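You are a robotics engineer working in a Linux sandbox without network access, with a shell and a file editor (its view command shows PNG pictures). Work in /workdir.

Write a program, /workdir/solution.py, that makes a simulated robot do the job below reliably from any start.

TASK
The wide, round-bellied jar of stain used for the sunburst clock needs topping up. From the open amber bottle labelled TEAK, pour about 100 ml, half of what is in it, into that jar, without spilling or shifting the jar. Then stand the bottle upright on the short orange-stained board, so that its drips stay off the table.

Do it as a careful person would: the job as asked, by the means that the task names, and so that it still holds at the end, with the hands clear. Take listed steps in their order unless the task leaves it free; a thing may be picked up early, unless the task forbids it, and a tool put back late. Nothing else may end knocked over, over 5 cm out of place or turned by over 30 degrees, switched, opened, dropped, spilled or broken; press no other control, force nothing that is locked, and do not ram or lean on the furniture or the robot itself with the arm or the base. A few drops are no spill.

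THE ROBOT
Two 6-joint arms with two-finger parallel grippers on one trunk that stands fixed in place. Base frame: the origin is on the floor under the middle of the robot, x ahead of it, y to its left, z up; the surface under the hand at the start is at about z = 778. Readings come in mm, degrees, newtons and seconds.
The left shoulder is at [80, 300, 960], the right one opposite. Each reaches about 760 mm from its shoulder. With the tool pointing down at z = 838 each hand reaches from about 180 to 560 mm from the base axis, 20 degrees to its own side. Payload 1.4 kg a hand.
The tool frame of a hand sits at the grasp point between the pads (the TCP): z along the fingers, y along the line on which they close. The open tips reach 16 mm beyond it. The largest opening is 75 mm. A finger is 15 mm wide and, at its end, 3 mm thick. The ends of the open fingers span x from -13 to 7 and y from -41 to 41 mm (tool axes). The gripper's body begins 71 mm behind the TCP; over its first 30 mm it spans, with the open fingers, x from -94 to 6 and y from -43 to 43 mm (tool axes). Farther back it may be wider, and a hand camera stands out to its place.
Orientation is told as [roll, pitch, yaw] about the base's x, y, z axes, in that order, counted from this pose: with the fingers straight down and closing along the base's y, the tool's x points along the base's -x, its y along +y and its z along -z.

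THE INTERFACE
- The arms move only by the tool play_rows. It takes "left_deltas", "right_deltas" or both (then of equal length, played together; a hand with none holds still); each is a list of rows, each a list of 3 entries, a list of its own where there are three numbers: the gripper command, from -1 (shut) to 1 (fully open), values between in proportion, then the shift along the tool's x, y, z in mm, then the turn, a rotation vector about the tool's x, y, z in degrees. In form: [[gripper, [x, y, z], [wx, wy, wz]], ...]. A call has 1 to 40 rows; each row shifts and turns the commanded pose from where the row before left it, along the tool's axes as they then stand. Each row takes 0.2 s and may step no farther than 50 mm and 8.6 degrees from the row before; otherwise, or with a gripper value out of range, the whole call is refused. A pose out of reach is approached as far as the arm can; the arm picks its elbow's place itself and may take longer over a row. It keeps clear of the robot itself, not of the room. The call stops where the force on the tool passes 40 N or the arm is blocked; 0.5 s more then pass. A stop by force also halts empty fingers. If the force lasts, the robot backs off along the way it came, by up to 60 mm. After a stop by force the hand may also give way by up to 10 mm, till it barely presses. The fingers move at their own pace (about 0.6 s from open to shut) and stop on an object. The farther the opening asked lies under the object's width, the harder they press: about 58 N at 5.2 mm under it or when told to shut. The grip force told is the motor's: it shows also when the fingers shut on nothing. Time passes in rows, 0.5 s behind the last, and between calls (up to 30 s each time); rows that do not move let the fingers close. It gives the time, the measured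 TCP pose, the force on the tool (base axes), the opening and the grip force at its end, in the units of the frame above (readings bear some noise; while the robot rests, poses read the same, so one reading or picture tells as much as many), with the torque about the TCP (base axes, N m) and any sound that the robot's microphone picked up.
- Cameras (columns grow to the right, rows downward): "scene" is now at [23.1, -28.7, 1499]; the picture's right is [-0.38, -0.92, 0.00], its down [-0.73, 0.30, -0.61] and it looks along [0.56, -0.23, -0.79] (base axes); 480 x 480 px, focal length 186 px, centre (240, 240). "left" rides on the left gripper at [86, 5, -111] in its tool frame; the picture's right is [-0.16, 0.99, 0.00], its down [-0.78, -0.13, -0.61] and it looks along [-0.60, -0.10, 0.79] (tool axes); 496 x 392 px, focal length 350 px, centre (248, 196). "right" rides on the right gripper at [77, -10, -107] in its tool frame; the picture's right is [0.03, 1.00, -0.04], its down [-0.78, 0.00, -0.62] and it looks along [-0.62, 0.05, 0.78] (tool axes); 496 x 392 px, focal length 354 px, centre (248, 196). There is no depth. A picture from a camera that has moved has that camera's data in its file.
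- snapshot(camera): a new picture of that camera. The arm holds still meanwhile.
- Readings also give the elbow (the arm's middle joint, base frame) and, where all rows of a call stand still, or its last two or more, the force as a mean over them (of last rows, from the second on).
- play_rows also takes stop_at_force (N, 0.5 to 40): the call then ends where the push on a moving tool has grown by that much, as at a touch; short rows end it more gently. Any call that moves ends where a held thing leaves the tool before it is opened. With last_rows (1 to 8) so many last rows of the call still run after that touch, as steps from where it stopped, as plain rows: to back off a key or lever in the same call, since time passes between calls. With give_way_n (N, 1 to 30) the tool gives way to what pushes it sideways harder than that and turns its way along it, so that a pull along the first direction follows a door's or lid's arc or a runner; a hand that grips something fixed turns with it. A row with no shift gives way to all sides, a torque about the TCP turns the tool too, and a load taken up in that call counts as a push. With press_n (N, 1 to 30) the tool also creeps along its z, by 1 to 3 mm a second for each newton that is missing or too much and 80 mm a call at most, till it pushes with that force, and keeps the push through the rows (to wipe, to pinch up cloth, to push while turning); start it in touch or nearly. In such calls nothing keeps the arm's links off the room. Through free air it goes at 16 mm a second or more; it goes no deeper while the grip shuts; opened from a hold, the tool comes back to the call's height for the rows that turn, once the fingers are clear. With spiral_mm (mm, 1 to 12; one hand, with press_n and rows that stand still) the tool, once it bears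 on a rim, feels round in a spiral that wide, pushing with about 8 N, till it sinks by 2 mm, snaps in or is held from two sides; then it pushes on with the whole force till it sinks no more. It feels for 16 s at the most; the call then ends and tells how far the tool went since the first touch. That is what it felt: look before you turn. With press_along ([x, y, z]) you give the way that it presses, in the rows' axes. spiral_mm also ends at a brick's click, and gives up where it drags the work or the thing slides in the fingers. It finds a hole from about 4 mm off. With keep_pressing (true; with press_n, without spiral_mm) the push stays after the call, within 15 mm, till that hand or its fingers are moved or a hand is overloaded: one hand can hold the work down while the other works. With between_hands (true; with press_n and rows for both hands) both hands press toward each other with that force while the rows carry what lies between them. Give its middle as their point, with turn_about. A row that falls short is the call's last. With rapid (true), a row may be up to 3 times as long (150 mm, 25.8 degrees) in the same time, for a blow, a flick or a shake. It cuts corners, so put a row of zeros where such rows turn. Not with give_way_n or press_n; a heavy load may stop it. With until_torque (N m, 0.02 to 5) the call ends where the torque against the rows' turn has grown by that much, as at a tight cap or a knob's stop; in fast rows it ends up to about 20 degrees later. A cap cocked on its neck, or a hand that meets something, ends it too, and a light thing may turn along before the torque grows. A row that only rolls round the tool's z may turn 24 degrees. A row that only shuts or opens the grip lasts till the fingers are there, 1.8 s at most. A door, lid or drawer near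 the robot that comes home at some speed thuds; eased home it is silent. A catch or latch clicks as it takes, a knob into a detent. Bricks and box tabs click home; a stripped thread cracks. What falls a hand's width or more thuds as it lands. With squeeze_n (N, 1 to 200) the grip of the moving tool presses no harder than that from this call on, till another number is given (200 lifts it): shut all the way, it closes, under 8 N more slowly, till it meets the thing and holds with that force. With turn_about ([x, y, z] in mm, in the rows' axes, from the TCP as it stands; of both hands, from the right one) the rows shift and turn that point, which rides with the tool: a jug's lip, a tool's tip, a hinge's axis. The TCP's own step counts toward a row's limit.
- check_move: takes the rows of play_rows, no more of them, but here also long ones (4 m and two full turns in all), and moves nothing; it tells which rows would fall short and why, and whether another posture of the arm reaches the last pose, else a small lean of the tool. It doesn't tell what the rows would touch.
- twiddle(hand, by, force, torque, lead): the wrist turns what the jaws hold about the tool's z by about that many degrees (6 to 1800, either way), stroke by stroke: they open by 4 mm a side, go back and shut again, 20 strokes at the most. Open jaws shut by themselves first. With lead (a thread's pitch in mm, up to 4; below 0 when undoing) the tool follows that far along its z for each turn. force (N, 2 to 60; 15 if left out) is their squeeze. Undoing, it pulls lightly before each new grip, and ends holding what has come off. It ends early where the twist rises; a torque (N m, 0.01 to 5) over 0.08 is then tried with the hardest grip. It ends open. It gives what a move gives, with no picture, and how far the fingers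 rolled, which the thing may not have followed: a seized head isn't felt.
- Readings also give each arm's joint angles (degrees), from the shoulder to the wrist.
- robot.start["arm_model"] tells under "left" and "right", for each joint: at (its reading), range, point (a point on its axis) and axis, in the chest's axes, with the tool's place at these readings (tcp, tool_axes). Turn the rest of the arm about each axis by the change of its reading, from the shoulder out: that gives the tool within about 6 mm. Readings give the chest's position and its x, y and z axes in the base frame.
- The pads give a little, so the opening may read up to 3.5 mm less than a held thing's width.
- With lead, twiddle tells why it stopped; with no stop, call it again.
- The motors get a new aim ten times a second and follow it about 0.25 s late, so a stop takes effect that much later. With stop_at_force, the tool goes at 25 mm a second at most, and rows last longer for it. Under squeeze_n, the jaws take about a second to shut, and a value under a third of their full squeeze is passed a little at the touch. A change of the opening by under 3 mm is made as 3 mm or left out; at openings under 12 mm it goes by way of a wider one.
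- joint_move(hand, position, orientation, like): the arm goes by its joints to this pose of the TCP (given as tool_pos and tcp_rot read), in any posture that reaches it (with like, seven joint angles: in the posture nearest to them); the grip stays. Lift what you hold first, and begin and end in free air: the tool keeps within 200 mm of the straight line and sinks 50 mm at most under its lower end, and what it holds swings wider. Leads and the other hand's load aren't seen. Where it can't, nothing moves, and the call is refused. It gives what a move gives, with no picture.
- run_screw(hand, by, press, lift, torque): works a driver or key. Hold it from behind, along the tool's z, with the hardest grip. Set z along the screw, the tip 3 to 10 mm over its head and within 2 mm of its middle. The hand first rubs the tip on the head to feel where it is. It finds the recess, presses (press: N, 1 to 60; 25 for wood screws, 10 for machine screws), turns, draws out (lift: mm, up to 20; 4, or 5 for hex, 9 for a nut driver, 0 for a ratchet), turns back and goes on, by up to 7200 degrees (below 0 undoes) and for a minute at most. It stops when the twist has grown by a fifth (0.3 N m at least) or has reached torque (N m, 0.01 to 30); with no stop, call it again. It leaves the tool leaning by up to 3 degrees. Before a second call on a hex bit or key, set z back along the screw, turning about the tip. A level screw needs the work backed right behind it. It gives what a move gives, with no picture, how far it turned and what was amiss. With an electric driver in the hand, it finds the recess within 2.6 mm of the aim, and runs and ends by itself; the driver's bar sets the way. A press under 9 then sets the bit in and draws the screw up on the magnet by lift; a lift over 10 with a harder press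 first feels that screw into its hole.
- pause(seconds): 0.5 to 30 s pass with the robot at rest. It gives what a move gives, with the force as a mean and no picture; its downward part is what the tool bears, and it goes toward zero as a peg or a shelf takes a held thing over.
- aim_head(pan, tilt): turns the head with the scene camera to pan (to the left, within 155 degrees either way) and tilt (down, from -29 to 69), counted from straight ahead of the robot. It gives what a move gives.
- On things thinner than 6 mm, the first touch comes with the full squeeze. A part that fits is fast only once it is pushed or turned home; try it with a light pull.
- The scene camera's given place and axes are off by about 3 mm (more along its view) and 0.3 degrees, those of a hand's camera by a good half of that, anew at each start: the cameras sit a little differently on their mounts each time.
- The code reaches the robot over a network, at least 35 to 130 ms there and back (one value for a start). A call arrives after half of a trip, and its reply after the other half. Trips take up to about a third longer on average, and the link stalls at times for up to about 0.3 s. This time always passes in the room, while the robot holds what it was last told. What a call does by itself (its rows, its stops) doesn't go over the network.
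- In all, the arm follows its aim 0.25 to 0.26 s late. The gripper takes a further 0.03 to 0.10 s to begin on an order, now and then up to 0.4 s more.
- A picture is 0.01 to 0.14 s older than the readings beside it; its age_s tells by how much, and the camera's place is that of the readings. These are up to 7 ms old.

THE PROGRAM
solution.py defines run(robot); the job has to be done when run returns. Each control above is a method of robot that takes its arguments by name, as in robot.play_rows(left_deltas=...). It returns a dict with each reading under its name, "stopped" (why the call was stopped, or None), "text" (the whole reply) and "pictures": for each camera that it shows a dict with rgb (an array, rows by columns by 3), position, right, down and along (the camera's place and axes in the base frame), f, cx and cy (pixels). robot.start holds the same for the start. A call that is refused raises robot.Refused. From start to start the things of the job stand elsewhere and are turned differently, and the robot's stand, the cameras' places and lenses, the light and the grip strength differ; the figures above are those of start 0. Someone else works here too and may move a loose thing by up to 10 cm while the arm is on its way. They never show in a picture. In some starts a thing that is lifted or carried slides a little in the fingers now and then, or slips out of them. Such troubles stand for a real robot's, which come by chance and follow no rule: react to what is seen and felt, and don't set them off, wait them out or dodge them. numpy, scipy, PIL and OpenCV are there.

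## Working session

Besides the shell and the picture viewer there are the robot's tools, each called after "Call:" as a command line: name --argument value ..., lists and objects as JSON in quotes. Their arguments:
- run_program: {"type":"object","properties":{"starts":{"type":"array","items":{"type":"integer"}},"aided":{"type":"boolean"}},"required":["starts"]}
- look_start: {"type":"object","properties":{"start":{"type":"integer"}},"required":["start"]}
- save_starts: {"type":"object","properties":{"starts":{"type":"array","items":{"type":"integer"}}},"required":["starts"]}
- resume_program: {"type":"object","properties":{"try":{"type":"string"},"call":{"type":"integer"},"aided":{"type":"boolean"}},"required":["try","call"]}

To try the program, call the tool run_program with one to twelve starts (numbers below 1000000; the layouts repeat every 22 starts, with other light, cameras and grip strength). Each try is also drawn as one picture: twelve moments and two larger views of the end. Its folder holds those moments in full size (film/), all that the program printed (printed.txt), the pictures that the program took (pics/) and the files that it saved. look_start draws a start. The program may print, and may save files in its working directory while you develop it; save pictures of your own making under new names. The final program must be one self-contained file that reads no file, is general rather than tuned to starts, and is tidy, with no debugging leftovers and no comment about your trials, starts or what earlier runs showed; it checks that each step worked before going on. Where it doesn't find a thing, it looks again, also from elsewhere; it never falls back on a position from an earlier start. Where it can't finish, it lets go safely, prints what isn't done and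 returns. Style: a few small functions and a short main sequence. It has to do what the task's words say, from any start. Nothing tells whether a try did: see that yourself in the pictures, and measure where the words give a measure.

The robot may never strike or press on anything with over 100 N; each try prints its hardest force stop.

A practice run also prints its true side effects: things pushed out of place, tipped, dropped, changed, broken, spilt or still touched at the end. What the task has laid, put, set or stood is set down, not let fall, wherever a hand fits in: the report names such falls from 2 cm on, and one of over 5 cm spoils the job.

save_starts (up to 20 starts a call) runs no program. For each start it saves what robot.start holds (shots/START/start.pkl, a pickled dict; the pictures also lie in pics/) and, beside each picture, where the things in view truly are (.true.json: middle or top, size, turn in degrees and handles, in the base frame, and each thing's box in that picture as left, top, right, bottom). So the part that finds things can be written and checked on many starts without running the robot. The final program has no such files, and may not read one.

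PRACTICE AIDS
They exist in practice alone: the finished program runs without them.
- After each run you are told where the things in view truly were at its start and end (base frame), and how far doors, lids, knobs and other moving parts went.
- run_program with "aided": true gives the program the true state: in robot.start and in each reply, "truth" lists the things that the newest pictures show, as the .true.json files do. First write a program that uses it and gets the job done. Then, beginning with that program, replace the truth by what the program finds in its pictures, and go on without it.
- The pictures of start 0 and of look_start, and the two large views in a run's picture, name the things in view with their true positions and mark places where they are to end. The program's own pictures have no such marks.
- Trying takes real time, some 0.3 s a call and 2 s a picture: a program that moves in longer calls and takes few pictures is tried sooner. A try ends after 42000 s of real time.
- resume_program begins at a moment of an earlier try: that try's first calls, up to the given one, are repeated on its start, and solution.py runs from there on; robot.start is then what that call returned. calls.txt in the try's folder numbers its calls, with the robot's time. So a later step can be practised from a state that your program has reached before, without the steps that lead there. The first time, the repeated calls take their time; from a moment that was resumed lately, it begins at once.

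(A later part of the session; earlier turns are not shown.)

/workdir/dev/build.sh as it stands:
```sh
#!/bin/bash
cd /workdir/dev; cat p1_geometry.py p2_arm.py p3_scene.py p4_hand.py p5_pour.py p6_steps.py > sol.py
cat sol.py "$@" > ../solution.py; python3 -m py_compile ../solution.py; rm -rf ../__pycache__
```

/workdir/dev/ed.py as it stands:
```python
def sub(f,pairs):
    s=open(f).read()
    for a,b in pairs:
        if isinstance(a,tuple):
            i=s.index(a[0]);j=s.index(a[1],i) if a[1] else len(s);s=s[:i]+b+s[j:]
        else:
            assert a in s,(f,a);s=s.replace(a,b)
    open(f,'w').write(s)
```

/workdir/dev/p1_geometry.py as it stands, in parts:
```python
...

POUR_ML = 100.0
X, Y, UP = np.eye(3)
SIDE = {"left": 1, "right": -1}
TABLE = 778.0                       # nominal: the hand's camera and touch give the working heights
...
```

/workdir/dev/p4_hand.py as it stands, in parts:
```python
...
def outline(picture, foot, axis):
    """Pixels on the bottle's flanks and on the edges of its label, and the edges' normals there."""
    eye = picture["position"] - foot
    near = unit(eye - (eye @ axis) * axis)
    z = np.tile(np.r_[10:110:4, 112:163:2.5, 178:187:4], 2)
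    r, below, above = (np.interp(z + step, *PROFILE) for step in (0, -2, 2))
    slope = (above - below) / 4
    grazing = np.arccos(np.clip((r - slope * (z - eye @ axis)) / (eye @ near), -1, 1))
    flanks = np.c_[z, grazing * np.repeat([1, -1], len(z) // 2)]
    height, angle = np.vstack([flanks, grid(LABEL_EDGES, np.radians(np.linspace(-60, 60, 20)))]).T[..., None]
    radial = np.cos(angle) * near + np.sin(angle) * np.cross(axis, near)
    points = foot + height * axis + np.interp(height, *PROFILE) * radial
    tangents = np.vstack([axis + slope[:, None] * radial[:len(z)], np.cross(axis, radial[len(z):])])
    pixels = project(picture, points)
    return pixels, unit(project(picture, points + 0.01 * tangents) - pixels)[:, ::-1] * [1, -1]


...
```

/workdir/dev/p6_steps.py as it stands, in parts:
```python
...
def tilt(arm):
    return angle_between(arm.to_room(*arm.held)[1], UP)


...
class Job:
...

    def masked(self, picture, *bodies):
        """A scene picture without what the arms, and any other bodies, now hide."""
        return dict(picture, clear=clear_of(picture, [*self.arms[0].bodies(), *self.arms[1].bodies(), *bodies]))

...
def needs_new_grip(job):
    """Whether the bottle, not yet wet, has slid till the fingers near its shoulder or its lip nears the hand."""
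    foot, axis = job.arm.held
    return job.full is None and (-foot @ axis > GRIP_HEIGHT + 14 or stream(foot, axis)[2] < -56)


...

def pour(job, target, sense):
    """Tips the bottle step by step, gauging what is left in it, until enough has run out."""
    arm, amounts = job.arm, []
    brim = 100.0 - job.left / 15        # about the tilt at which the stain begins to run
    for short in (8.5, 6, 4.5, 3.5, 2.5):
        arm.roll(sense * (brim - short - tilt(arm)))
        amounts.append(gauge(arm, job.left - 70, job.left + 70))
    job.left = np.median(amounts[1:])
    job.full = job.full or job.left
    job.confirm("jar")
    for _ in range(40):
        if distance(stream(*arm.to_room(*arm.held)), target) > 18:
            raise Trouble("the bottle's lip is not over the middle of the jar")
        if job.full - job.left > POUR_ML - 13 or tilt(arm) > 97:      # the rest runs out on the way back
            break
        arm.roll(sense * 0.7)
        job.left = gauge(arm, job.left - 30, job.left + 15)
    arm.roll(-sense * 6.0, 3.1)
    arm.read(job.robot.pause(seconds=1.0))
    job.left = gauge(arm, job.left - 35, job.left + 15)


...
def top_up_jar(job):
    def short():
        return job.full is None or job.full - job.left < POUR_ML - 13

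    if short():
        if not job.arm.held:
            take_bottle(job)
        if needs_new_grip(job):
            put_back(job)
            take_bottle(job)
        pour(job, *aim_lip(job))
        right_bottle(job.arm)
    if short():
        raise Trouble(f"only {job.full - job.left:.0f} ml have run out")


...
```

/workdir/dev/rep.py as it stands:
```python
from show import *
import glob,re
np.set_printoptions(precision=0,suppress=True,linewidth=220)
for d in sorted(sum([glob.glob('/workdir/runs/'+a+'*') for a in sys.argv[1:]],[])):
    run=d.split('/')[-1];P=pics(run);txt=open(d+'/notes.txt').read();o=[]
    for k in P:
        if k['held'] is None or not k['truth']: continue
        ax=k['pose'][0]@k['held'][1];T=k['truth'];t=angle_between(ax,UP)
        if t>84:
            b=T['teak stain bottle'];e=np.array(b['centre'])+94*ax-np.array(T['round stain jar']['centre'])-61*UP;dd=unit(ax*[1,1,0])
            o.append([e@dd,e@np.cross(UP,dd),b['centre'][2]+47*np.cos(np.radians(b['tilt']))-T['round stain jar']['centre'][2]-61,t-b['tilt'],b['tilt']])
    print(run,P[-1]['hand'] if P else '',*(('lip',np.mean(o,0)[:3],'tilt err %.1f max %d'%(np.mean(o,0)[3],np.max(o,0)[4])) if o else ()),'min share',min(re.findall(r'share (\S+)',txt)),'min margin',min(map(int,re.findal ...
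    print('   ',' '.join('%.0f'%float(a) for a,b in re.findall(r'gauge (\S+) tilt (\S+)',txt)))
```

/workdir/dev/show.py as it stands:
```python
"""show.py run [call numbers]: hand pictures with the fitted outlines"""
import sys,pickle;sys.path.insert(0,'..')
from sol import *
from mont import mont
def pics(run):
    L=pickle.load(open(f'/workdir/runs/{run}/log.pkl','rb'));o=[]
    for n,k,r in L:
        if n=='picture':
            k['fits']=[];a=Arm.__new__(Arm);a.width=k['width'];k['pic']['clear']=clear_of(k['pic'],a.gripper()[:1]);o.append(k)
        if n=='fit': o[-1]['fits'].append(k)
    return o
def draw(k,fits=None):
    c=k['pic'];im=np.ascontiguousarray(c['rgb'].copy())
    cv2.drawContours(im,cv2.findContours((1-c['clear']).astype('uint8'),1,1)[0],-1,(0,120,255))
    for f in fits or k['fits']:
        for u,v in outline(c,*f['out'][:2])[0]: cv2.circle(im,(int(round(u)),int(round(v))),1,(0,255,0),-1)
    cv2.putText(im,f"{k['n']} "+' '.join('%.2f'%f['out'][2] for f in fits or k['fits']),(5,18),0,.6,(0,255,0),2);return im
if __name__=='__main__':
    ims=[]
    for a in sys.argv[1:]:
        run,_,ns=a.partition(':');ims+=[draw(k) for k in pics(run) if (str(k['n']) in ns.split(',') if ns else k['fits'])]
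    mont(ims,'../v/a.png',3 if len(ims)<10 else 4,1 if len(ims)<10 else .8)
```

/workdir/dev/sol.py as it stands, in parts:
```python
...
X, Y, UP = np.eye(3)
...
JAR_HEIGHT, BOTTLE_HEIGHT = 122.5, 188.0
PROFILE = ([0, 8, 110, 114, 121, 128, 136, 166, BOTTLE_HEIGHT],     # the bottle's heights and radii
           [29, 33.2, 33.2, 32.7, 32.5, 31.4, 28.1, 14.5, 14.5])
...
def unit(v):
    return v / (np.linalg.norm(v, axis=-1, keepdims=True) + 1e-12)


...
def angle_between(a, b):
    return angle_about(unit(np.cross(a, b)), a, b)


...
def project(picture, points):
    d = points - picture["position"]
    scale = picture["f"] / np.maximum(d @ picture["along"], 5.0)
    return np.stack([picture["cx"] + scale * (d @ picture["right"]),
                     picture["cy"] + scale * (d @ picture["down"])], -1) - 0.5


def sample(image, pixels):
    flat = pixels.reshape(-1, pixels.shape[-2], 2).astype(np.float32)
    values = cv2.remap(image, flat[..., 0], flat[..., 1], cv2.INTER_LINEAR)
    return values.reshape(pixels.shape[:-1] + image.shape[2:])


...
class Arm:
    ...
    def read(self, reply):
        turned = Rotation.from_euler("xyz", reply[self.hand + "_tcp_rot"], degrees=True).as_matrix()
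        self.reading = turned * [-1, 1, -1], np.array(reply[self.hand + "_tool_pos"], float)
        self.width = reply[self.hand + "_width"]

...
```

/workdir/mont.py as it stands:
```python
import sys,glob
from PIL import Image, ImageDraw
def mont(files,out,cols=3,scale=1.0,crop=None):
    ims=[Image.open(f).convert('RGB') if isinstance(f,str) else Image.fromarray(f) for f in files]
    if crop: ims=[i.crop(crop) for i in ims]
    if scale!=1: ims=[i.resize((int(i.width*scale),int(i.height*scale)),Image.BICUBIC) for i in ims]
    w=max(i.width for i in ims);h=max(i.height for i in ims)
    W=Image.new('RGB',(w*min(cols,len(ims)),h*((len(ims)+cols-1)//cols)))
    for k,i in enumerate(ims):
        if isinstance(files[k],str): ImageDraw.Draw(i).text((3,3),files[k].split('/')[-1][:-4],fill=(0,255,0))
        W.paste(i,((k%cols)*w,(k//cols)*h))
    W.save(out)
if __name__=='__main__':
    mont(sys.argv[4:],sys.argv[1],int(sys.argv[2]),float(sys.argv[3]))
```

```bash
cd /workdir/runs; for r in 014_start3 016_start3 015_start13 016_start13 012_start2 016_start2 014_start0 016_start0 014_start4 015_start4 016_start4 014_start5 016_start5 014_start6 016_start6 014_start9 015_start9; do echo -n "$r: "; grep -E "gauge" $r/notes.txt | awk '{printf "%.0f@%.1f ",$2,$4}'; echo; done; cat 016_start3/printed.txt 016_start4/printed.txt
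```

```text
014_start3: 189@77.2 197@80.4 193@81.9 190@83.0 190@83.9 188@84.7 188@85.2 187@86.0 191@86.7 186@87.3 187@87.9 180@88.7 176@89.5 166@89.9 162@90.7 152@91.3 142@92.1 133@93.0 122@93.6 110@94.3 99@95.1 90@90.4 
016_start3: 178@77.9 173@80.2 177@82.4 172@82.8 170@84.2 170@85.0 172@85.5 173@86.3 171@86.9 171@87.9 170@88.4 170@89.2 168@89.7 164@90.3 160@90.8 155@91.9 149@92.4 139@93.1 131@93.8 119@94.8 108@95.6 100@96.4 87@97.3 78@92.2 
015_start13: 192@78.0 195@80.5 199@82.1 197@83.1 195@84.0 196@84.7 194@85.3 195@86.0 196@86.6 194@87.4 192@88.1 186@88.9 172@89.6 156@90.2 156@90.8 150@91.5 141@92.2 131@92.9 119@93.7 108@94.2 98@89.4 
016_start13: 211@77.7 213@80.5 211@81.9 211@83.1 208@84.4 205@84.9 204@85.6 206@86.3 202@87.2 195@87.9 189@88.5 182@89.1 172@89.9 160@90.6 149@91.4 134@91.9 128@92.8 115@93.7 108@88.3 
012_start2: 
016_start2: 192@77.3 192@80.4 198@81.9 198@83.2 198@84.1 199@84.9 197@85.6 198@86.3 196@87.1 194@87.7 187@88.3 178@89.1 171@90.0 163@90.4 154@91.2 142@91.9 130@92.6 122@93.2 113@93.9 103@94.8 88@90.1 
014_start0: 215@77.3 216@80.3 208@81.7 212@82.9 208@83.9 208@84.5 208@85.3 207@86.1 205@86.8 193@87.2 191@88.0 182@88.9 171@89.2 164@90.1 151@90.6 140@91.4 132@92.2 120@93.1 110@93.9 104@89.1 
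016_start0: 201@77.8 206@80.6 211@82.2 210@83.1 202@84.1 201@84.9 202@85.4 203@86.2 202@86.7 199@87.5 193@88.1 187@88.7 183@89.3 175@90.4 167@91.1 158@91.8 146@92.5 135@93.0 122@94.0 111@94.5 104@89.9 
014_start4: 189@77.4 201@80.1 203@81.6 202@82.7 203@84.0 203@84.5 201@85.3 202@85.7 201@86.4 199@86.9 199@87.7 195@88.2 191@88.7 186@89.5 178@90.1 167@90.9 156@91.5 147@92.2 139@92.9 127@93.6 120@94.2 106@95.0 99@90.8 
015_start4: 191@77.4 198@80.7 202@81.9 201@83.1 188@83.9 198@84.6 199@85.4 200@85.8 198@86.5 201@87.0 201@87.8 195@88.6 189@89.0 184@90.0 175@90.4 166@90.9 158@91.9 147@92.4 136@93.1 128@93.9 113@94.9 104@95.4 97@91.1 
016_start4: 191@77.1 190@80.5 197@82.0 196@83.1 197@83.9 197@85.0 199@85.4 197@86.2 199@86.6 196@87.5 195@88.0 193@88.6 186@89.4 178@90.0 172@90.8 164@91.3 154@91.9 146@92.8 136@93.5 124@94.1 115@94.9 105@95.5 94@91.0 
014_start5: 196@77.1 200@80.2 202@82.0 198@83.0 197@83.7 198@84.6 198@85.1 196@85.6 197@86.7 193@87.1 185@87.7 177@88.3 169@89.2 160@90.0 152@90.6 142@91.3 130@92.0 120@92.9 111@93.6 102@94.5 92@89.3 
016_start5: 191@77.2 197@80.5 199@82.0 198@83.1 198@84.0 198@84.7 197@85.4 196@86.0 199@86.7 194@87.4 190@88.1 184@88.9 177@89.6 166@90.3 158@90.7 147@91.6 132@92.2 122@92.9 114@93.5 104@94.1 95@89.8 
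014_start6: 
016_start6: 213@77.8 215@80.5 211@81.7 211@83.2 210@84.0 210@85.0 204@85.5 206@86.2 202@86.7 195@87.5 187@88.1 177@89.2 169@89.6 156@90.5 148@91.3 137@92.2 126@93.1 110@94.1 104@89.1 
014_start9: 
015_start9: 185@77.5 194@80.2 193@82.2 198@83.3 189@84.1 189@84.7 191@85.3 190@85.9 188@86.6 186@87.2 184@87.8 177@88.4 171@89.0 165@89.8 157@90.5 149@91.4 137@92.4 126@93.1 117@93.5 103@94.3 94@89.7 
Trying again: the bottle seems to have been moved.
Trying again: the board seems to have been moved.
Trying again: the board seems to have been moved.
Poured 95 of 173 ml; the bottle stands on the board.
Trying again: the bottle has slid in the fingers.
Poured 103 of 197 ml; the bottle stands on the board.
```

```bash
cd /workdir/dev; python3 rep.py 016 2>&1 | cut -c1-220; grep -n -B2 -A1 "gauge" ../runs/016_start3/notes.txt | head -30 | cut -c1-200
```

```text
016_start0 left lip [-102. -127.   85.] tilt err 0.7 max 94 min share 0.71 min margin 21
    201 206 211 210 202 201 202 203 202 199 193 187 183 175 167 158 146 135 122 111 104
016_start13 right lip [126. -82.  85.] tilt err -0.2 max 94 min share 0.79 min margin 20
    211 213 211 211 208 205 204 206 202 195 189 182 172 160 149 134 128 115 108
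016_start2 left lip [-17.   5.  82.] tilt err 0.8 max 94 min share 0.34 min margin 19
    192 192 198 198 198 199 197 198 196 194 187 178 171 163 154 142 130 122 113 103 88
016_start3 left lip [-14.  -6.  73.] tilt err 3.0 max 94 min share 0.69 min margin 8
    178 173 177 172 170 170 172 173 171 171 170 170 168 164 160 155 149 139 131 119 108 100 87 78
016_start4 left lip [-7.  1. 82.] tilt err 1.5 max 94 min share 0.34 min margin 18
    191 190 197 196 197 197 199 197 199 196 195 193 186 178 172 164 154 146 136 124 115 105 94
016_start5 left lip [-19.  -0.  70.] tilt err 0.6 max 94 min share 0.67 min margin 7
    191 197 199 198 198 198 197 196 199 194 190 184 177 166 158 147 132 122 114 104 95
016_start6 right lip [-14.  -1.  77.] tilt err -0.7 max 95 min share 0.45 min margin 19
    213 215 211 211 210 210 204 206 202 195 187 177 169 156 148 137 126 110 104
64-#50 t79 l 6 at [177.  968.1 983.1] lag [  1.4  -1.5 -23.8] w 60.8 m38 true [187.0, 963.0, 969.0] 75
65-  fit mid [ 3.6 -2.1 -4.1] axis [  0.4 -20.1] share 0.72
66:  gauge 178.5 tilt 77.9 dt 0.02
67-#52 t80 l 2 at [177.3 968.3 984.7] lag [  1.4  -1.3 -24.3] w 60.8 m35 true [187.0, 963.0, 971.0] 77
68-  fit mid [ 3.5 -2.1 -4.1] axis [  0.4 -20. ] share 0.78
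69:  gauge 173.4 tilt 80.2 dt 0.02
70-#54 t80 l 1 at [177.7 968.8 986.7] lag [  1.7  -0.9 -23.8] w 60.8 m34 true [188.0, 963.0, 973.0] 79
71-  fit mid [ 3.7 -2.  -4.1] axis [  0.5 -19.8] share 0.77
72:  gauge 176.7 tilt 82.4 dt 0.02
73-#56 t81 l 1 at [177.8 968.8 987.1] lag [  1.7  -0.9 -24. ] w 60.8 m33 true [188.0, 963.0, 973.0] 80
74-  fit mid [ 3.7 -2.  -4.1] axis [  0.4 -19.7] share 0.78
75:  gauge 172.1 tilt 82.8 dt 0.02
76-#58 t82 l 1 at [178.4 968.6 988.4] lag [  2.3  -1.1 -23.7] w 60.8 m31 true [188.0, 964.0, 974.0] 81
77-  fit mid [ 3.7 -1.9 -4.1] axis [  0.5 -19.8] share 0.84
78:  gauge 170.5 tilt 84.2 dt 0.03
79-#60  confirm jar - 0.94 0.93
80-#61 t83 l 1 at [177.6 968.7 988.9] lag [  1.5  -1.  -23.7] w 60.8 m31 true [188.0, 964.0, 975.0] 82
81-  fit mid [ 3.6 -1.9 -4.1] axis [  0.5 -19.8] share 0.81
82:  gauge 170.5 tilt 85.0 dt 0.02
83-#63 t84 l 1 at [177.6 968.8 989.3] lag [  1.5  -1.  -23.9] w 60.8 m30 true [188.0, 964.0, 975.0] 83
84-  fit mid [ 3.7 -1.9 -4.1] axis [  0.5 -19.8] share 0.82
85:  gauge 172.3 tilt 85.5 dt 0.02
86-#65 t85 l 1 at [177.6 968.8 989.7] lag [  1.5  -1.  -24. ] w 60.8 m29 true [188.0, 964.0, 976.0] 83
87-  fit mid [ 3.6 -2.  -4. ] axis [  0.5 -19.7] share 0.80
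88:  gauge 172.6 tilt 86.3 dt 0.02
89-#67 t86 l 1 at [177.1 968.9 990.2] lag [  1.   -0.9 -24.1] w 60.8 m29 true [188.0, 964.0, 976.0] 84
90-  fit mid [ 3.6 -1.9 -4.1] axis [  0.6 -19.8] share 0.80
91:  gauge 170.7 tilt 86.9 dt 0.02
92-#69 t86 l 1 at [177.2 969.2 990.9] lag [  1.1  -0.6 -23.9] w 60.8 m28 true [188.0, 964.0, 977.0] 85
93-  fit mid [ 3.7 -1.8 -4.2] axis [  0.7 -19.9] share 0.83
```

```bash
cd /workdir/runs; for r in 016_start4 016_start6 015_start15 015_start9 015_start4; do echo == $r; awk '/^#[0-9]+ t/{c=$1;z=$8;w=$0} /offsets/{print "   approach";next} /fit mid/{s=$0; sub(/  fit mid/,"",s); sub(/share.*/,"",s); gsub(/[][]/," ",s); split(s,a," "); if ((a[1]-p1)^2+(a[3]-p3)^2+(a[6]-p6)^2>9) print c, s; p1=a[1];p3=a[3];p6=a[6]} /TROUBLE/{print} /gauge/{if(!g)print "  gauge",c; g=1}' $r/notes.txt | awk '/approach/{if(!ap)print "  (approach)"; ap=1; prev="";next} {if(prev!="")print prev; if(prev!="")ap=0; prev=$0} END{print prev}'; done
```

```text
== 016_start4
  (approach)
#24   18.2 -1.8 -3.6  axis    0.5 -22.2  
  (approach)
#70   -3.  -0.8 -1.9  axis   -1.3 -21.6  
#70    2.  -1.7 -5.7  axis   -1.  -19.8  
#72   -0.1 -0.9 -5.7  axis   -0.8 -22.2  
#72   11.4 -1.8 -7.1  axis   -0.6 -23.4  
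#76    8.7 -1.9 -6.1  axis   -0.6 -28.2  
#76   22.9 -2.1 -2.2  axis    0.7 -23.8  
TROUBLE the bottle has slid in the fingers
  (approach)
#130   -3.   1.1 -4.8  axis    0.2 -25.4  
#130    1.2 -1.7 -5.1  axis   -1.2 -20.   
#136   -1.  -1.9 -3.8  axis   -1. -22.  
#136    8.4 -1.7 -2.1  axis   -0.1 -23.4  
  gauge #144
== 016_start6
  (approach)
  gauge #41
#90    4.7 -2.5 -6.4  axis    0.3 -21.5  
== 015_start15
  (approach)
  gauge #36
#86    5.5 -0.2 -4.5  axis    0.1 -21.2  
#89   11.3 -0.2 -2.5  axis   -0.2 -20.9  
#95   16.4 -0.2 -0.5  axis   -0.2 -21.4  
== 015_start9
  (approach)
TROUBLE the cameras disagree about where the bottle stands
  (approach)
#51    4.7 -0.2 -7.4  axis    0.6 -22.3  
  gauge #55
== 015_start4
  (approach)
#29   14.6 -1.7 -0.4  axis   -0.  -22.4  
  gauge #36
#44   18.3 -1.6  2.8  axis    0.2 -25.5  
#87   19.  -1.4  5.9  axis    0.2 -33.3  
```

```bash
cd /workdir/dev; python3 - <<'E'
from ed import sub
sub('p6_steps.py',[("GRIP_HEIGHT + 14 or","GRIP_HEIGHT + 18 or"),
("""def pour(job, target, sense):""","""def brim(amount):
    \"\"\"About the tilt at which so many ml of stain reach the bottle's lip.\"\"\"
    return 100.0 - amount / 15


def pour(job, target, sense):"""),
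("""    brim = 100.0 - job.left / 15        # about the tilt at which the stain begins to run
""",""),
("(brim - short - tilt(arm))","(brim(job.left) - short - tilt(arm))"),
("""        if job.full - job.left > POUR_ML - 13 or tilt(arm) > 97:      # the rest runs out on the way back
""","""        if job.poured_enough() or tilt(arm) > brim(job.full - POUR_ML) + 4.5:
"""),
("""    def masked(self, picture, *bodies):""","""    def poured_enough(self):
        return self.full is not None and self.full - self.left > POUR_ML - AFTERFLOW_ML

    def masked(self, picture, *bodies):"""),
("""    def short():
        return job.full is None or job.full - job.left < POUR_ML - 13

    if short():
        if not job.arm.held""","""    if not job.poured_enough():
        if not job.arm.held"""),
("""    if short():
        raise""","""    if not job.poured_enough():
        raise"""),
])
sub('p1_geometry.py',[("POUR_ML = 100.0\n","POUR_ML = 100.0\nAFTERFLOW_ML = 13.0                 # what still runs out while the bottle is tipped back\n")])
E
./build.sh wrap.py
```

```text
(no output)
```

Call:
run_program --starts '[100,102,104,105,106,107,108,111,117,118,135,137]' --aided true

```text
start 100: the program ran to its end; ended at 123 s after 106 calls; force stops 0; side effects: none; picture: runs/017_start100/film.png
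truly, at the start (base frame, mm): teak stain bottle middle [503.0, -156.0, 867.0], turned 91.0 degrees; round stain jar middle [699.0, -32.0, 835.0], turned 83.0 degrees; stained sample board middle [411.0, 80.0, 781.0], turned 58.0 degrees; lid middle [423.0, -178.0, 781.0], turned -138.0 degrees; pencilled offcut middle [622.0, -305.0, 782.0], turned -8.0 degrees; wide wax brush middle [626.0, -397.0, 778.0], turned -8.0 degrees; red jar lid middle [617.0, -170.0, 780.0], turned -126.0 degrees; blue stain brush middle [619.0, -481.0, 778.0], turned -9.0 degrees; stirring stick middle [657.0, -540.0, 775.0], turned -3.0 degrees; red stain brush middle [775.0, 270.0, 801.0], turned -4.0 degrees; sanding block middle [772.0, -413.0, 788.0], turned -95.0 degrees; pine trial board middle [791.0, -211.0, 781.0], turned -79.0 degrees
truly, at the end (base frame, mm): teak stain bottle middle [404.0, 76.0, 883.0], turned 135.0 degrees; round stain jar middle [699.0, -32.0, 834.0], turned 83.0 degrees; stained sample board middle [411.0, 80.0, 781.0], turned 58.0 degrees
Poured 106 of 204 ml; the bottle stands on the board.

start 102: the program ran to its end; ended at 138 s after 108 calls; force stops 0; side effects: none; picture: runs/017_start102/film.png
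truly, at the start (base frame, mm): teak stain bottle middle [344.0, -222.0, 867.0], turned -178.0 degrees; round stain jar middle [678.0, -19.0, 835.0], turned -93.0 degrees; stained sample board middle [314.0, 79.0, 781.0], turned -12.0 degrees; lid middle [329.0, -306.0, 781.0], turned -92.0 degrees; red jar lid middle [577.0, -246.0, 780.0], turned -53.0 degrees; pencilled offcut middle [636.0, -376.0, 782.0], turned -10.0 degrees; wide wax brush middle [612.0, -480.0, 778.0], turned -5.0 degrees; blue stain brush middle [609.0, -540.0, 778.0], turned -1.0 degrees; pine trial board middle [748.0, -263.0, 781.0], turned -97.0 degrees; red stain brush middle [748.0, 217.0, 801.0], turned -4.0 degrees; stirring stick middle [631.0, -594.0, 775.0], turned -3.0 degrees; sanding block middle [781.0, -425.0, 788.0], turned -82.0 degrees; stained batten middle [830.0, 338.0, 778.0], turned -93.0 degrees
truly, at the end (base frame, mm): teak stain bottle middle [321.0, 81.0, 883.0], turned 161.0 degrees; round stain jar middle [678.0, -19.0, 835.0], turned -93.0 degrees; stained sample board middle [314.0, 79.0, 781.0], turned -12.0 degrees
Poured 101 of 205 ml; the bottle stands on the board.

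start 104: the program ran to its end; ended at 131 s after 109 calls; force stops 0; side effects: none; picture: runs/017_start104/film.png
truly, at the start (base frame, mm): teak stain bottle middle [426.0, -132.0, 868.0], turned 104.0 degrees; round stain jar middle [705.0, 35.0, 836.0], turned -88.0 degrees; stained sample board middle [376.0, 142.0, 782.0], turned -177.0 degrees; lid middle [487.0, -275.0, 782.0], turned -109.0 degrees; pencilled offcut middle [637.0, -327.0, 783.0], turned -2.0 degrees; red jar lid middle [638.0, -198.0, 781.0], turned -105.0 degrees; wide wax brush middle [672.0, -423.0, 779.0], turned 8.0 degrees; blue stain brush middle [682.0, -490.0, 779.0], turned 4.0 degrees; red stain brush middle [754.0, 276.0, 802.0], turned 2.0 degrees; pine trial board middle [753.0, -195.0, 782.0], turned -90.0 degrees; stirring stick middle [709.0, -542.0, 776.0], turned 2.0 degrees; sanding block middle [819.0, -340.0, 789.0], turned -51.0 degrees; stained batten middle [825.0, 404.0, 779.0], turned -88.0 degrees
truly, at the end (base frame, mm): teak stain bottle middle [381.0, 141.0, 884.0], turned 88.0 degrees; round stain jar middle [705.0, 35.0, 836.0], turned -88.0 degrees; stained sample board middle [376.0, 142.0, 782.0], turned -177.0 degrees
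Poured 104 of 195 ml; the bottle stands on the board.

start 105: the program ran to its end; ended at 152 s after 134 calls; force stops 0; side effects: none; picture: runs/017_start105/film.png
truly, at the start (base frame, mm): teak stain bottle middle [511.0, -180.0, 866.0], turned 67.0 degrees; round stain jar middle [695.0, 82.0, 833.0], turned -87.0 degrees; stained sample board middle [351.0, 109.0, 780.0], turned 116.0 degrees; lid middle [415.0, -163.0, 780.0], turned -30.0 degrees; pencilled offcut middle [634.0, -285.0, 781.0], turned 30.0 degrees; wide wax brush middle [679.0, -383.0, 777.0], turned 1.0 degrees; red jar lid middle [631.0, -119.0, 779.0], turned -97.0 degrees; red stain brush middle [740.0, 324.0, 800.0], turned 3.0 degrees; stirring stick middle [710.0, -495.0, 774.0], turned 3.0 degrees; pine trial board middle [796.0, -138.0, 780.0], turned -109.0 degrees; stained batten middle [809.0, 453.0, 777.0], turned -87.0 degrees
truly, at the end (base frame, mm): teak stain bottle middle [346.0, 103.0, 882.0], turned 102.0 degrees; round stain jar middle [695.0, 82.0, 833.0], turned -87.0 degrees; stained sample board middle [351.0, 109.0, 780.0], turned 116.0 degrees
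truly, parts that move: red setting wheel turns from 0 (shut) to 360 (open) degrees: -0 at the start, -0 to -0 on the way, -0 at the end
Trying again: the right arm stopped: stopped in row 8 (right hand): the held thing left the tool; the commanded pose is now the measured one.
Poured 103 of 195 ml; the bottle stands on the board.

start 106: the program ran to its end; ended at 165 s after 141 calls; force stops 0; side effects: none; picture: runs/017_start106/film.png
truly, at the start (base frame, mm): teak stain bottle middle [460.0, -181.0, 880.0], turned 62.0 degrees; round stain jar middle [595.0, 5.0, 847.0], turned -90.0 degrees; stained sample board middle [385.0, -65.0, 794.0], turned -65.0 degrees; lid middle [318.0, -189.0, 794.0], turned -39.0 degrees; pencilled offcut middle [566.0, -269.0, 795.0], turned -33.0 degrees; wide wax brush middle [575.0, -393.0, 791.0], turned 10.0 degrees; red jar lid middle [646.0, -137.0, 793.0], turned -135.0 degrees; stirring stick middle [627.0, -505.0, 788.0], turned -1.0 degrees; red stain brush middle [718.0, 309.0, 813.0], turned -2.0 degrees; sanding block middle [728.0, -353.0, 801.0], turned -76.0 degrees; pine trial board middle [773.0, -152.0, 794.0], turned -92.0 degrees; stained batten middle [796.0, 433.0, 791.0], turned -91.0 degrees; sunburst wall clock middle [832.0, 470.0, 803.0], turned -91.0 degrees
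truly, at the end (base frame, mm): teak stain bottle middle [379.0, -64.0, 896.0], turned 139.0 degrees; round stain jar middle [595.0, 5.0, 847.0], turned -90.0 degrees; stained sample board middle [385.0, -65.0, 794.0], turned -65.0 degrees
Trying again: the cameras disagree about where the bottle stands.
Poured 102 of 181 ml; the bottle stands on the board.

start 107: the program ran to its end; ended at 129 s after 109 calls; force stops 0; side effects: none; picture: runs/017_start107/film.png
truly, at the start (base frame, mm): teak stain bottle middle [424.0, -189.0, 871.0], turned -99.0 degrees; round stain jar middle [697.0, -43.0, 839.0], turned -94.0 degrees; stained sample board middle [454.0, -84.0, 785.0], turned 9.0 degrees; lid middle [408.0, -308.0, 785.0], turned -78.0 degrees; pencilled offcut middle [613.0, -380.0, 786.0], turned -5.0 degrees; red jar lid middle [638.0, -231.0, 784.0], turned -107.0 degrees; wide wax brush middle [600.0, -480.0, 782.0], turned -4.0 degrees; blue stain brush middle [612.0, -562.0, 782.0], turned -2.0 degrees; pine trial board middle [776.0, -300.0, 785.0], turned -120.0 degrees; red stain brush middle [775.0, 190.0, 805.0], turned -5.0 degrees
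truly, at the end (base frame, mm): teak stain bottle middle [451.0, -85.0, 887.0], turned -92.0 degrees; round stain jar middle [697.0, -43.0, 839.0], turned -94.0 degrees; stained sample board middle [454.0, -84.0, 785.0], turned 9.0 degrees
Poured 100 of 195 ml; the bottle stands on the board.

start 108: the program ran to its end; ended at 170 s after 137 calls; force stops 0; side effects: none; picture: runs/017_start108/film.png
truly, at the start (base frame, mm): teak stain bottle middle [408.0, -103.0, 874.0], turned 155.0 degrees; round stain jar middle [645.0, 49.0, 841.0], turned -93.0 degrees; stained sample board middle [374.0, 99.0, 788.0], turned -69.0 degrees; lid middle [367.0, -246.0, 788.0], turned -97.0 degrees; pencilled offcut middle [556.0, -288.0, 789.0], turned -15.0 degrees; red jar lid middle [541.0, -155.0, 787.0], turned -46.0 degrees; wide wax brush middle [580.0, -412.0, 785.0], turned -5.0 degrees; blue stain brush middle [577.0, -472.0, 785.0], turned -1.0 degrees; stirring stick middle [536.0, -520.0, 782.0], turned -1.0 degrees; red stain brush middle [715.0, 285.0, 807.0], turned -3.0 degrees; pine trial board middle [734.0, -180.0, 788.0], turned -74.0 degrees; sanding block middle [764.0, -354.0, 795.0], turned -65.0 degrees; stained batten middle [797.0, 407.0, 785.0], turned -93.0 degrees; sunburst wall clock middle [833.0, 442.0, 797.0], turned -93.0 degrees
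truly, at the end (base frame, mm): teak stain bottle middle [377.0, 101.0, 890.0], turned 127.0 degrees; round stain jar middle [645.0, 49.0, 841.0], turned -93.0 degrees; stained sample board middle [374.0, 99.0, 788.0], turned -69.0 degrees
Trying again: the cameras disagree about where the bottle stands.
Poured 107 of 198 ml; the bottle stands on the board.

start 111: the program ran to its end; ended at 133 s after 112 calls; force stops 0; side effects: none; picture: runs/017_start111/film.png
truly, at the start (base frame, mm): teak stain bottle middle [264.0, -159.0, 870.0], turned 25.0 degrees; round stain jar middle [644.0, -40.0, 837.0], turned -94.0 degrees; stained sample board middle [351.0, 119.0, 784.0], turned -98.0 degrees; lid middle [339.0, -263.0, 784.0], turned -128.0 degrees; pencilled offcut middle [517.0, -381.0, 785.0], turned -29.0 degrees; red jar lid middle [542.0, -232.0, 783.0], turned -151.0 degrees; wide wax brush middle [564.0, -498.0, 781.0], turned -6.0 degrees; pine trial board middle [668.0, -255.0, 784.0], turned -98.0 degrees; blue stain brush middle [559.0, -558.0, 781.0], turned -2.0 degrees; red stain brush middle [721.0, 194.0, 804.0], turned -5.0 degrees; sanding block middle [724.0, -412.0, 791.0], turned -133.0 degrees; stirring stick middle [580.0, -613.0, 778.0], turned -4.0 degrees; stained batten middle [807.0, 313.0, 781.0], turned -94.0 degrees; sunburst wall clock middle [844.0, 347.0, 793.0], turned -94.0 degrees; mixing cup middle [834.0, -227.0, 811.0], turned -65.0 degrees
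truly, at the end (base frame, mm): teak stain bottle middle [355.0, 116.0, 886.0], turned 29.0 degrees; round stain jar middle [644.0, -40.0, 837.0], turned -94.0 degrees; stained sample board middle [351.0, 119.0, 784.0], turned -98.0 degrees
Poured 101 of 201 ml; the bottle stands on the board.

start 117: the program ran to its end; ended at 134 s after 112 calls; force stops 0; side effects: none; picture: runs/017_start117/film.png
truly, at the start (base frame, mm): teak stain bottle middle [436.0, -139.0, 870.0], turned 104.0 degrees; round stain jar middle [714.0, 14.0, 837.0], turned -92.0 degrees; stained sample board middle [417.0, 88.0, 784.0], turned -83.0 degrees; lid middle [458.0, -290.0, 784.0], turned -61.0 degrees; pencilled offcut middle [624.0, -328.0, 785.0], turned -19.0 degrees; wide wax brush middle [640.0, -419.0, 781.0], turned -18.0 degrees; blue stain brush middle [650.0, -508.0, 781.0], turned 0.0 degrees; red jar lid middle [707.0, -195.0, 783.0], turned -66.0 degrees; stirring stick middle [673.0, -562.0, 778.0], turned -2.0 degrees; red stain brush middle [782.0, 250.0, 803.0], turned -3.0 degrees; sanding block middle [796.0, -407.0, 791.0], turned -67.0 degrees; pine trial board middle [820.0, -233.0, 784.0], turned -99.0 degrees
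truly, at the end (base frame, mm): teak stain bottle middle [422.0, 91.0, 886.0], turned 107.0 degrees; round stain jar middle [714.0, 14.0, 837.0], turned -92.0 degrees; stained sample board middle [417.0, 88.0, 784.0], turned -83.0 degrees
Poured 96 of 193 ml; the bottle stands on the board.

start 118: the program ran to its end; ended at 133 s after 109 calls; force stops 0; side effects: none; picture: runs/017_start118/film.png
truly, at the start (base frame, mm): teak stain bottle middle [463.0, -83.0, 872.0], turned -39.0 degrees; round stain jar middle [662.0, 60.0, 839.0], turned -83.0 degrees; stained sample board middle [399.0, 84.0, 786.0], turned 169.0 degrees; lid middle [358.0, -228.0, 786.0], turned -105.0 degrees; pencilled offcut middle [624.0, -301.0, 787.0], turned -13.0 degrees; red jar lid middle [618.0, -143.0, 785.0], turned -110.0 degrees; red stain brush middle [693.0, 304.0, 806.0], turned 6.0 degrees; wide wax brush middle [670.0, -405.0, 783.0], turned 5.0 degrees; stirring stick middle [668.0, -524.0, 780.0], turned 7.0 degrees; stained batten middle [754.0, 437.0, 783.0], turned -83.0 degrees; sunburst wall clock middle [785.0, 478.0, 795.0], turned -83.0 degrees; sanding block middle [807.0, -329.0, 793.0], turned -75.0 degrees; pine trial board middle [781.0, -157.0, 786.0], turned -90.0 degrees; upper newspaper sheet middle [820.0, 243.0, 778.0], its own corners [[448.0, 461.0, 779.0], [535.0, -82.0, 778.0], [1192.0, 24.0, 778.0], [1104.0, 567.0, 779.0]], 100% lying open
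truly, at the end (base frame, mm): teak stain bottle middle [399.0, 81.0, 888.0], turned -59.0 degrees; round stain jar middle [662.0, 60.0, 839.0], turned -83.0 degrees; stained sample board middle [399.0, 84.0, 786.0], turned 169.0 degrees
Poured 108 of 206 ml; the bottle stands on the board.

start 135: the program ran to its end; ended at 161 s after 139 calls; force stops 0; side effects: none; picture: runs/017_start135/film.png
truly, at the start (base frame, mm): teak stain bottle middle [239.0, 627.0, 881.0], turned 177.0 degrees; round stain jar middle [95.0, 910.0, 848.0], turned -3.0 degrees; stained sample board middle [-8.0, 599.0, 795.0], turned -82.0 degrees; lid middle [356.0, 657.0, 795.0], turned -9.0 degrees
truly, at the end (base frame, mm): teak stain bottle middle [-3.0, 586.0, 897.0], turned -144.0 degrees; round stain jar middle [95.0, 910.0, 848.0], turned -3.0 degrees; stained sample board middle [-8.0, 599.0, 795.0], turned -83.0 degrees
truly, parts that move: red setting wheel turns from 0 (shut) to 360 (open) degrees: -0 at the start, -0 to -0 on the way, -0 at the end
Trying again: the cameras disagree about where the bottle stands.
Poured 106 of 196 ml; the bottle stands on the board.

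start 137: the program ran to its end; ended at 212 s after 147 calls; force stops 0; side effects: none; picture: runs/017_start137/film.png
truly, at the start (base frame, mm): teak stain bottle middle [500.0, 513.0, 880.0], turned -129.0 degrees; round stain jar middle [498.0, 761.0, 847.0], turned -41.0 degrees; stained sample board middle [220.0, 649.0, 794.0], turned 90.0 degrees; lid middle [543.0, 392.0, 794.0], turned -22.0 degrees
truly, at the end (base frame, mm): teak stain bottle middle [213.0, 648.0, 896.0], turned -121.0 degrees; round stain jar middle [498.0, 761.0, 847.0], turned -41.0 degrees; stained sample board middle [220.0, 649.0, 794.0], turned 90.0 degrees
Trying again: the board seems to have been moved.
Trying again: the board seems to have been moved.
Poured 99 of 193 ml; the bottle stands on the board.
```

```bash
cd /workdir/dev; python3 rep.py 017 2>&1 | cut -c1-220; grep MOVED ../runs/017*/notes.txt | cut -c1-200; grep -E "confirm board|TROUBLE|spot" ../runs/017_start137/notes.txt | cut -c1-150
```

```text
017_start100 right lip [-14.   5.  76.] tilt err 0.2 max 94 min share 0.77 min margin 20
    202 205 206 203 204 201 201 197 199 198 191 183 178 168 156 146 135 122 111 99
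017_start102 left lip [-13.   2.  80.] tilt err 0.2 max 93 min share 0.81 min margin 18
    269 209 205 204 202 203 203 202 199 196 190 185 178 167 157 146 136 126 116 104
017_start104 left lip [-16.   8.  79.] tilt err 0.3 max 94 min share 0.67 min margin 19
    187 189 194 195 195 195 193 193 191 186 178 166 161 149 134 128 122 119 101 90
017_start105 right lip [-4. 12. 76.] tilt err 0.1 max 94 min share 0.32 min margin 5
    183 194 199 194 196 195 189 194 190 188 186 178 170 157 149 135 129 119 109 98 93
017_start106 right lip [-6.  2. 77.] tilt err 2.1 max 95 min share 0.61 min margin 17
    185 180 179 182 181 182 181 178 178 181 181 178 175 166 157 153 146 136 126 117 109 96 84 78
017_start107 left lip [-10.   5.  76.] tilt err 0.6 max 94 min share 0.61 min margin 15
    186 195 198 195 194 193 191 194 190 188 184 176 170 162 153 144 133 124 114 102 95
017_start108 left lip [-11.   3.  83.] tilt err 0.4 max 95 min share 0.34 min margin 20
    192 202 196 199 197 196 197 200 197 193 188 182 175 165 155 147 132 123 115 105 92
017_start111 left lip [-11.   2.  80.] tilt err 0.5 max 94 min share 0.74 min margin 18
    194 198 202 201 200 199 199 200 202 198 194 187 179 170 161 153 140 128 118 108 100
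017_start117 left lip [-16.   6.  75.] tilt err 1.3 max 93 min share 0.43 min margin 10
    191 194 196 193 193 192 193 191 192 191 190 182 176 170 161 153 145 133 122 110 102 97
017_start118 left lip [-11.  -2.  76.] tilt err -0.1 max 94 min share 0.72 min margin 20
    243 269 207 205 201 202 200 200 199 190 189 179 169 158 148 141 126 119 103 97
017_start135 left lip [-11. -15.  73.] tilt err 0.7 max 95 min share 0.73 min margin 12
    199 198 197 196 195 192 195 193 192 190 188 182 176 167 158 150 140 130 120 110 98 90
017_start137 left lip [-20.  -0.  75.] tilt err 1.3 max 93 min share 0.58 min margin 7
    184 195 194 193 193 191 192 192 193 190 190 186 177 173 164 154 145 129 116 105 94
../runs/017_start104/notes.txt:  MOVED teak stain bottle [379.0, 144.0, 885.0] -> [381. 141. 884.] call 104
../runs/017_start105/notes.txt:  MOVED teak stain bottle [527.0, -180.0, 869.0] -> [ 503. -183.  866.] call 28
../runs/017_start106/notes.txt:  MOVED teak stain bottle [460.0, -181.0, 880.0] -> [ 461. -178.  880.] call 50
../runs/017_start111/notes.txt:  MOVED teak stain bottle [351.0, 119.0, 887.0] -> [355. 116. 886.] call 106
../runs/017_start118/notes.txt:  MOVED teak stain bottle [395.0, 84.0, 889.0] -> [399.  81. 888.] call 103
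../runs/017_start135/notes.txt:  MOVED teak stain bottle [-8.0, 591.0, 897.0] -> [ -3. 586. 897.] call 135
#3  spot jar [507.  768.8 778. ] score 0.92 true [498.0, 761.0, 847.0] 0
#4  spot bottle [511.9 519.4 778. ] score 0.64 true [500.0, 513.0, 880.0] 0
#82  spot board None  true [220.0, 649.0, 794.0] 0
#87  spot board [223.1 654.3 778. ] score 0.87 true [220.0, 649.0, 794.0] 0
#90  confirm board - 0.00 0.00
#93  confirm board - 0.00 0.00
#96  confirm board - 0.20 0.00
TROUBLE the board seems to have been moved
#99  spot board None  true [220.0, 649.0, 794.0] 0
#104  spot board [223.1 654.3 778. ] score 0.86 true [220.0, 649.0, 794.0] 0
#107  confirm board - 0.00 0.00
#110  confirm board - 0.00 0.00
#113  confirm board - 0.22 0.00
TROUBLE the board seems to have been moved
#116  spot board None  true [220.0, 649.0, 794.0] 0
#121  spot board [223.1 654.9 778. ] score 0.86 true [220.0, 649.0, 794.0] 0
#124  confirm board - 0.00 0.00
#127  confirm board - 0.01 0.00
#130  confirm board - 0.20 0.00
#133  confirm board - 0.32 0.23
#146  spot bottle [215.3 650.7 794. ] score 0.66 true [213.0, 648.0, 896.0] 0
#147  confirm board - 0.80 0.85
```

View /workdir/runs/017_start137/film.png

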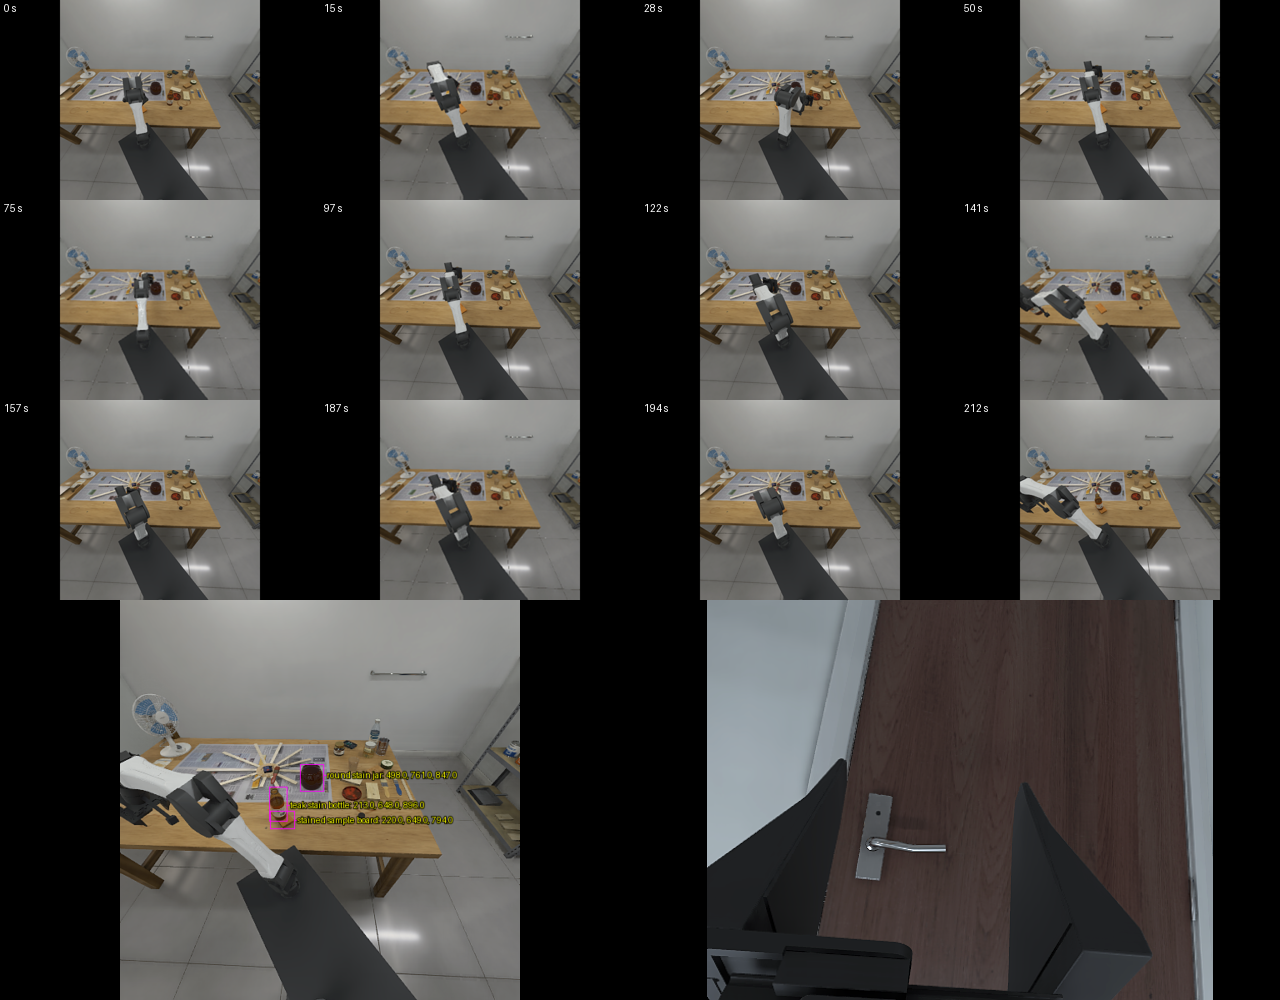

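```bash
cd /workdir/dev; cat > t26.py <<'E'
"""gauge score curves"""
from show import *
import glob
def curve(k):
    picture=k['pic'];foot,axis=k['fits'][-1]['out'][:2];up=UP@k['pose'][0]
    rise = unit(up - (up @ axis) * axis)
    near = np.cross(axis, rise)
    near *= np.sign(near @ (picture["position"] - foot))
    z = np.arange(3.5, BOTTLE_HEIGHT)
    heights = (np.arange(-25, 8, 0.1)[:, None] - (z - 120) * (up @ axis)) / (up @ rise)
    bore = np.interp(z, *PROFILE) - 1.5
    wetted = 2 * np.arccos(np.clip(-heights / bore, -1, 1))
    volumes = (wetted - np.sin(wetted)) @ bore ** 2 / 2000
    shown = (z > 112) & (z < 134)
    z, heights = z[shown], heights[:, shown]
    widths = np.sqrt(np.maximum(np.interp(z, [123, 140], [27, 19]) ** 2 - heights ** 2, 0))
    edges = foot + z[:, None] * axis + heights[..., None] * rise + widths[..., None] * near
    light = sample(np.log(picture["rgb"][..., 1].astype(np.float32) + 5), project(picture, edges))
    steps = np.median(gaussian_filter1d(light, 4, axis=0, order=1), 1)
    return volumes,steps,project(picture,edges),angle_between(axis,up)
def gauged(run):
    n=open(f'/workdir/runs/{run}/notes.txt').read().count('  gauge')
    P=[k for k in pics(run) if k['held'] is not None and k['fits'] and angle_between(k['pose'][0]@k['held'][1],UP)>74.5]
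    return P[-n:]
if __name__=='__main__':
    ims=[]
    for run in sys.argv[1:]:
        P=gauged(run)
        for k in [P[i] for i in (0,1,3,-6,-3,-1)]:
            v,s,px,t=curve(k);c=px.reshape(-1,2).mean(0).astype(int);x0,y0=max(c[0]-70,0),max(c[1]-70,0)
            im=cv2.resize(np.ascontiguousarray((255*(k['pic']['rgb'][y0:y0+140,x0:x0+140]/255)**.6).astype('uint8')),(280,280),interpolation=cv2.INTER_CUBIC)
            for u,w in px[s.argmax()][::4]: cv2.circle(im,(int((u-x0)*2+1),int((w-y0)*2+1)),1,(0,255,0),-1)
            cv2.polylines(im,[np.c_[v*.8,260-s*800].astype(np.int32)],0,(255,255,0));cv2.putText(im,'%.0f@%.0f'%(v[s.argmax()],t),(3,14),0,.5,(0,255,0),1);ims.append(im)
    mont(ims,'../v/a.png',6,1)
E
python3 t26.py 017_start102 017_start118 017_start104 016_start13
```

```text
(no output)
```

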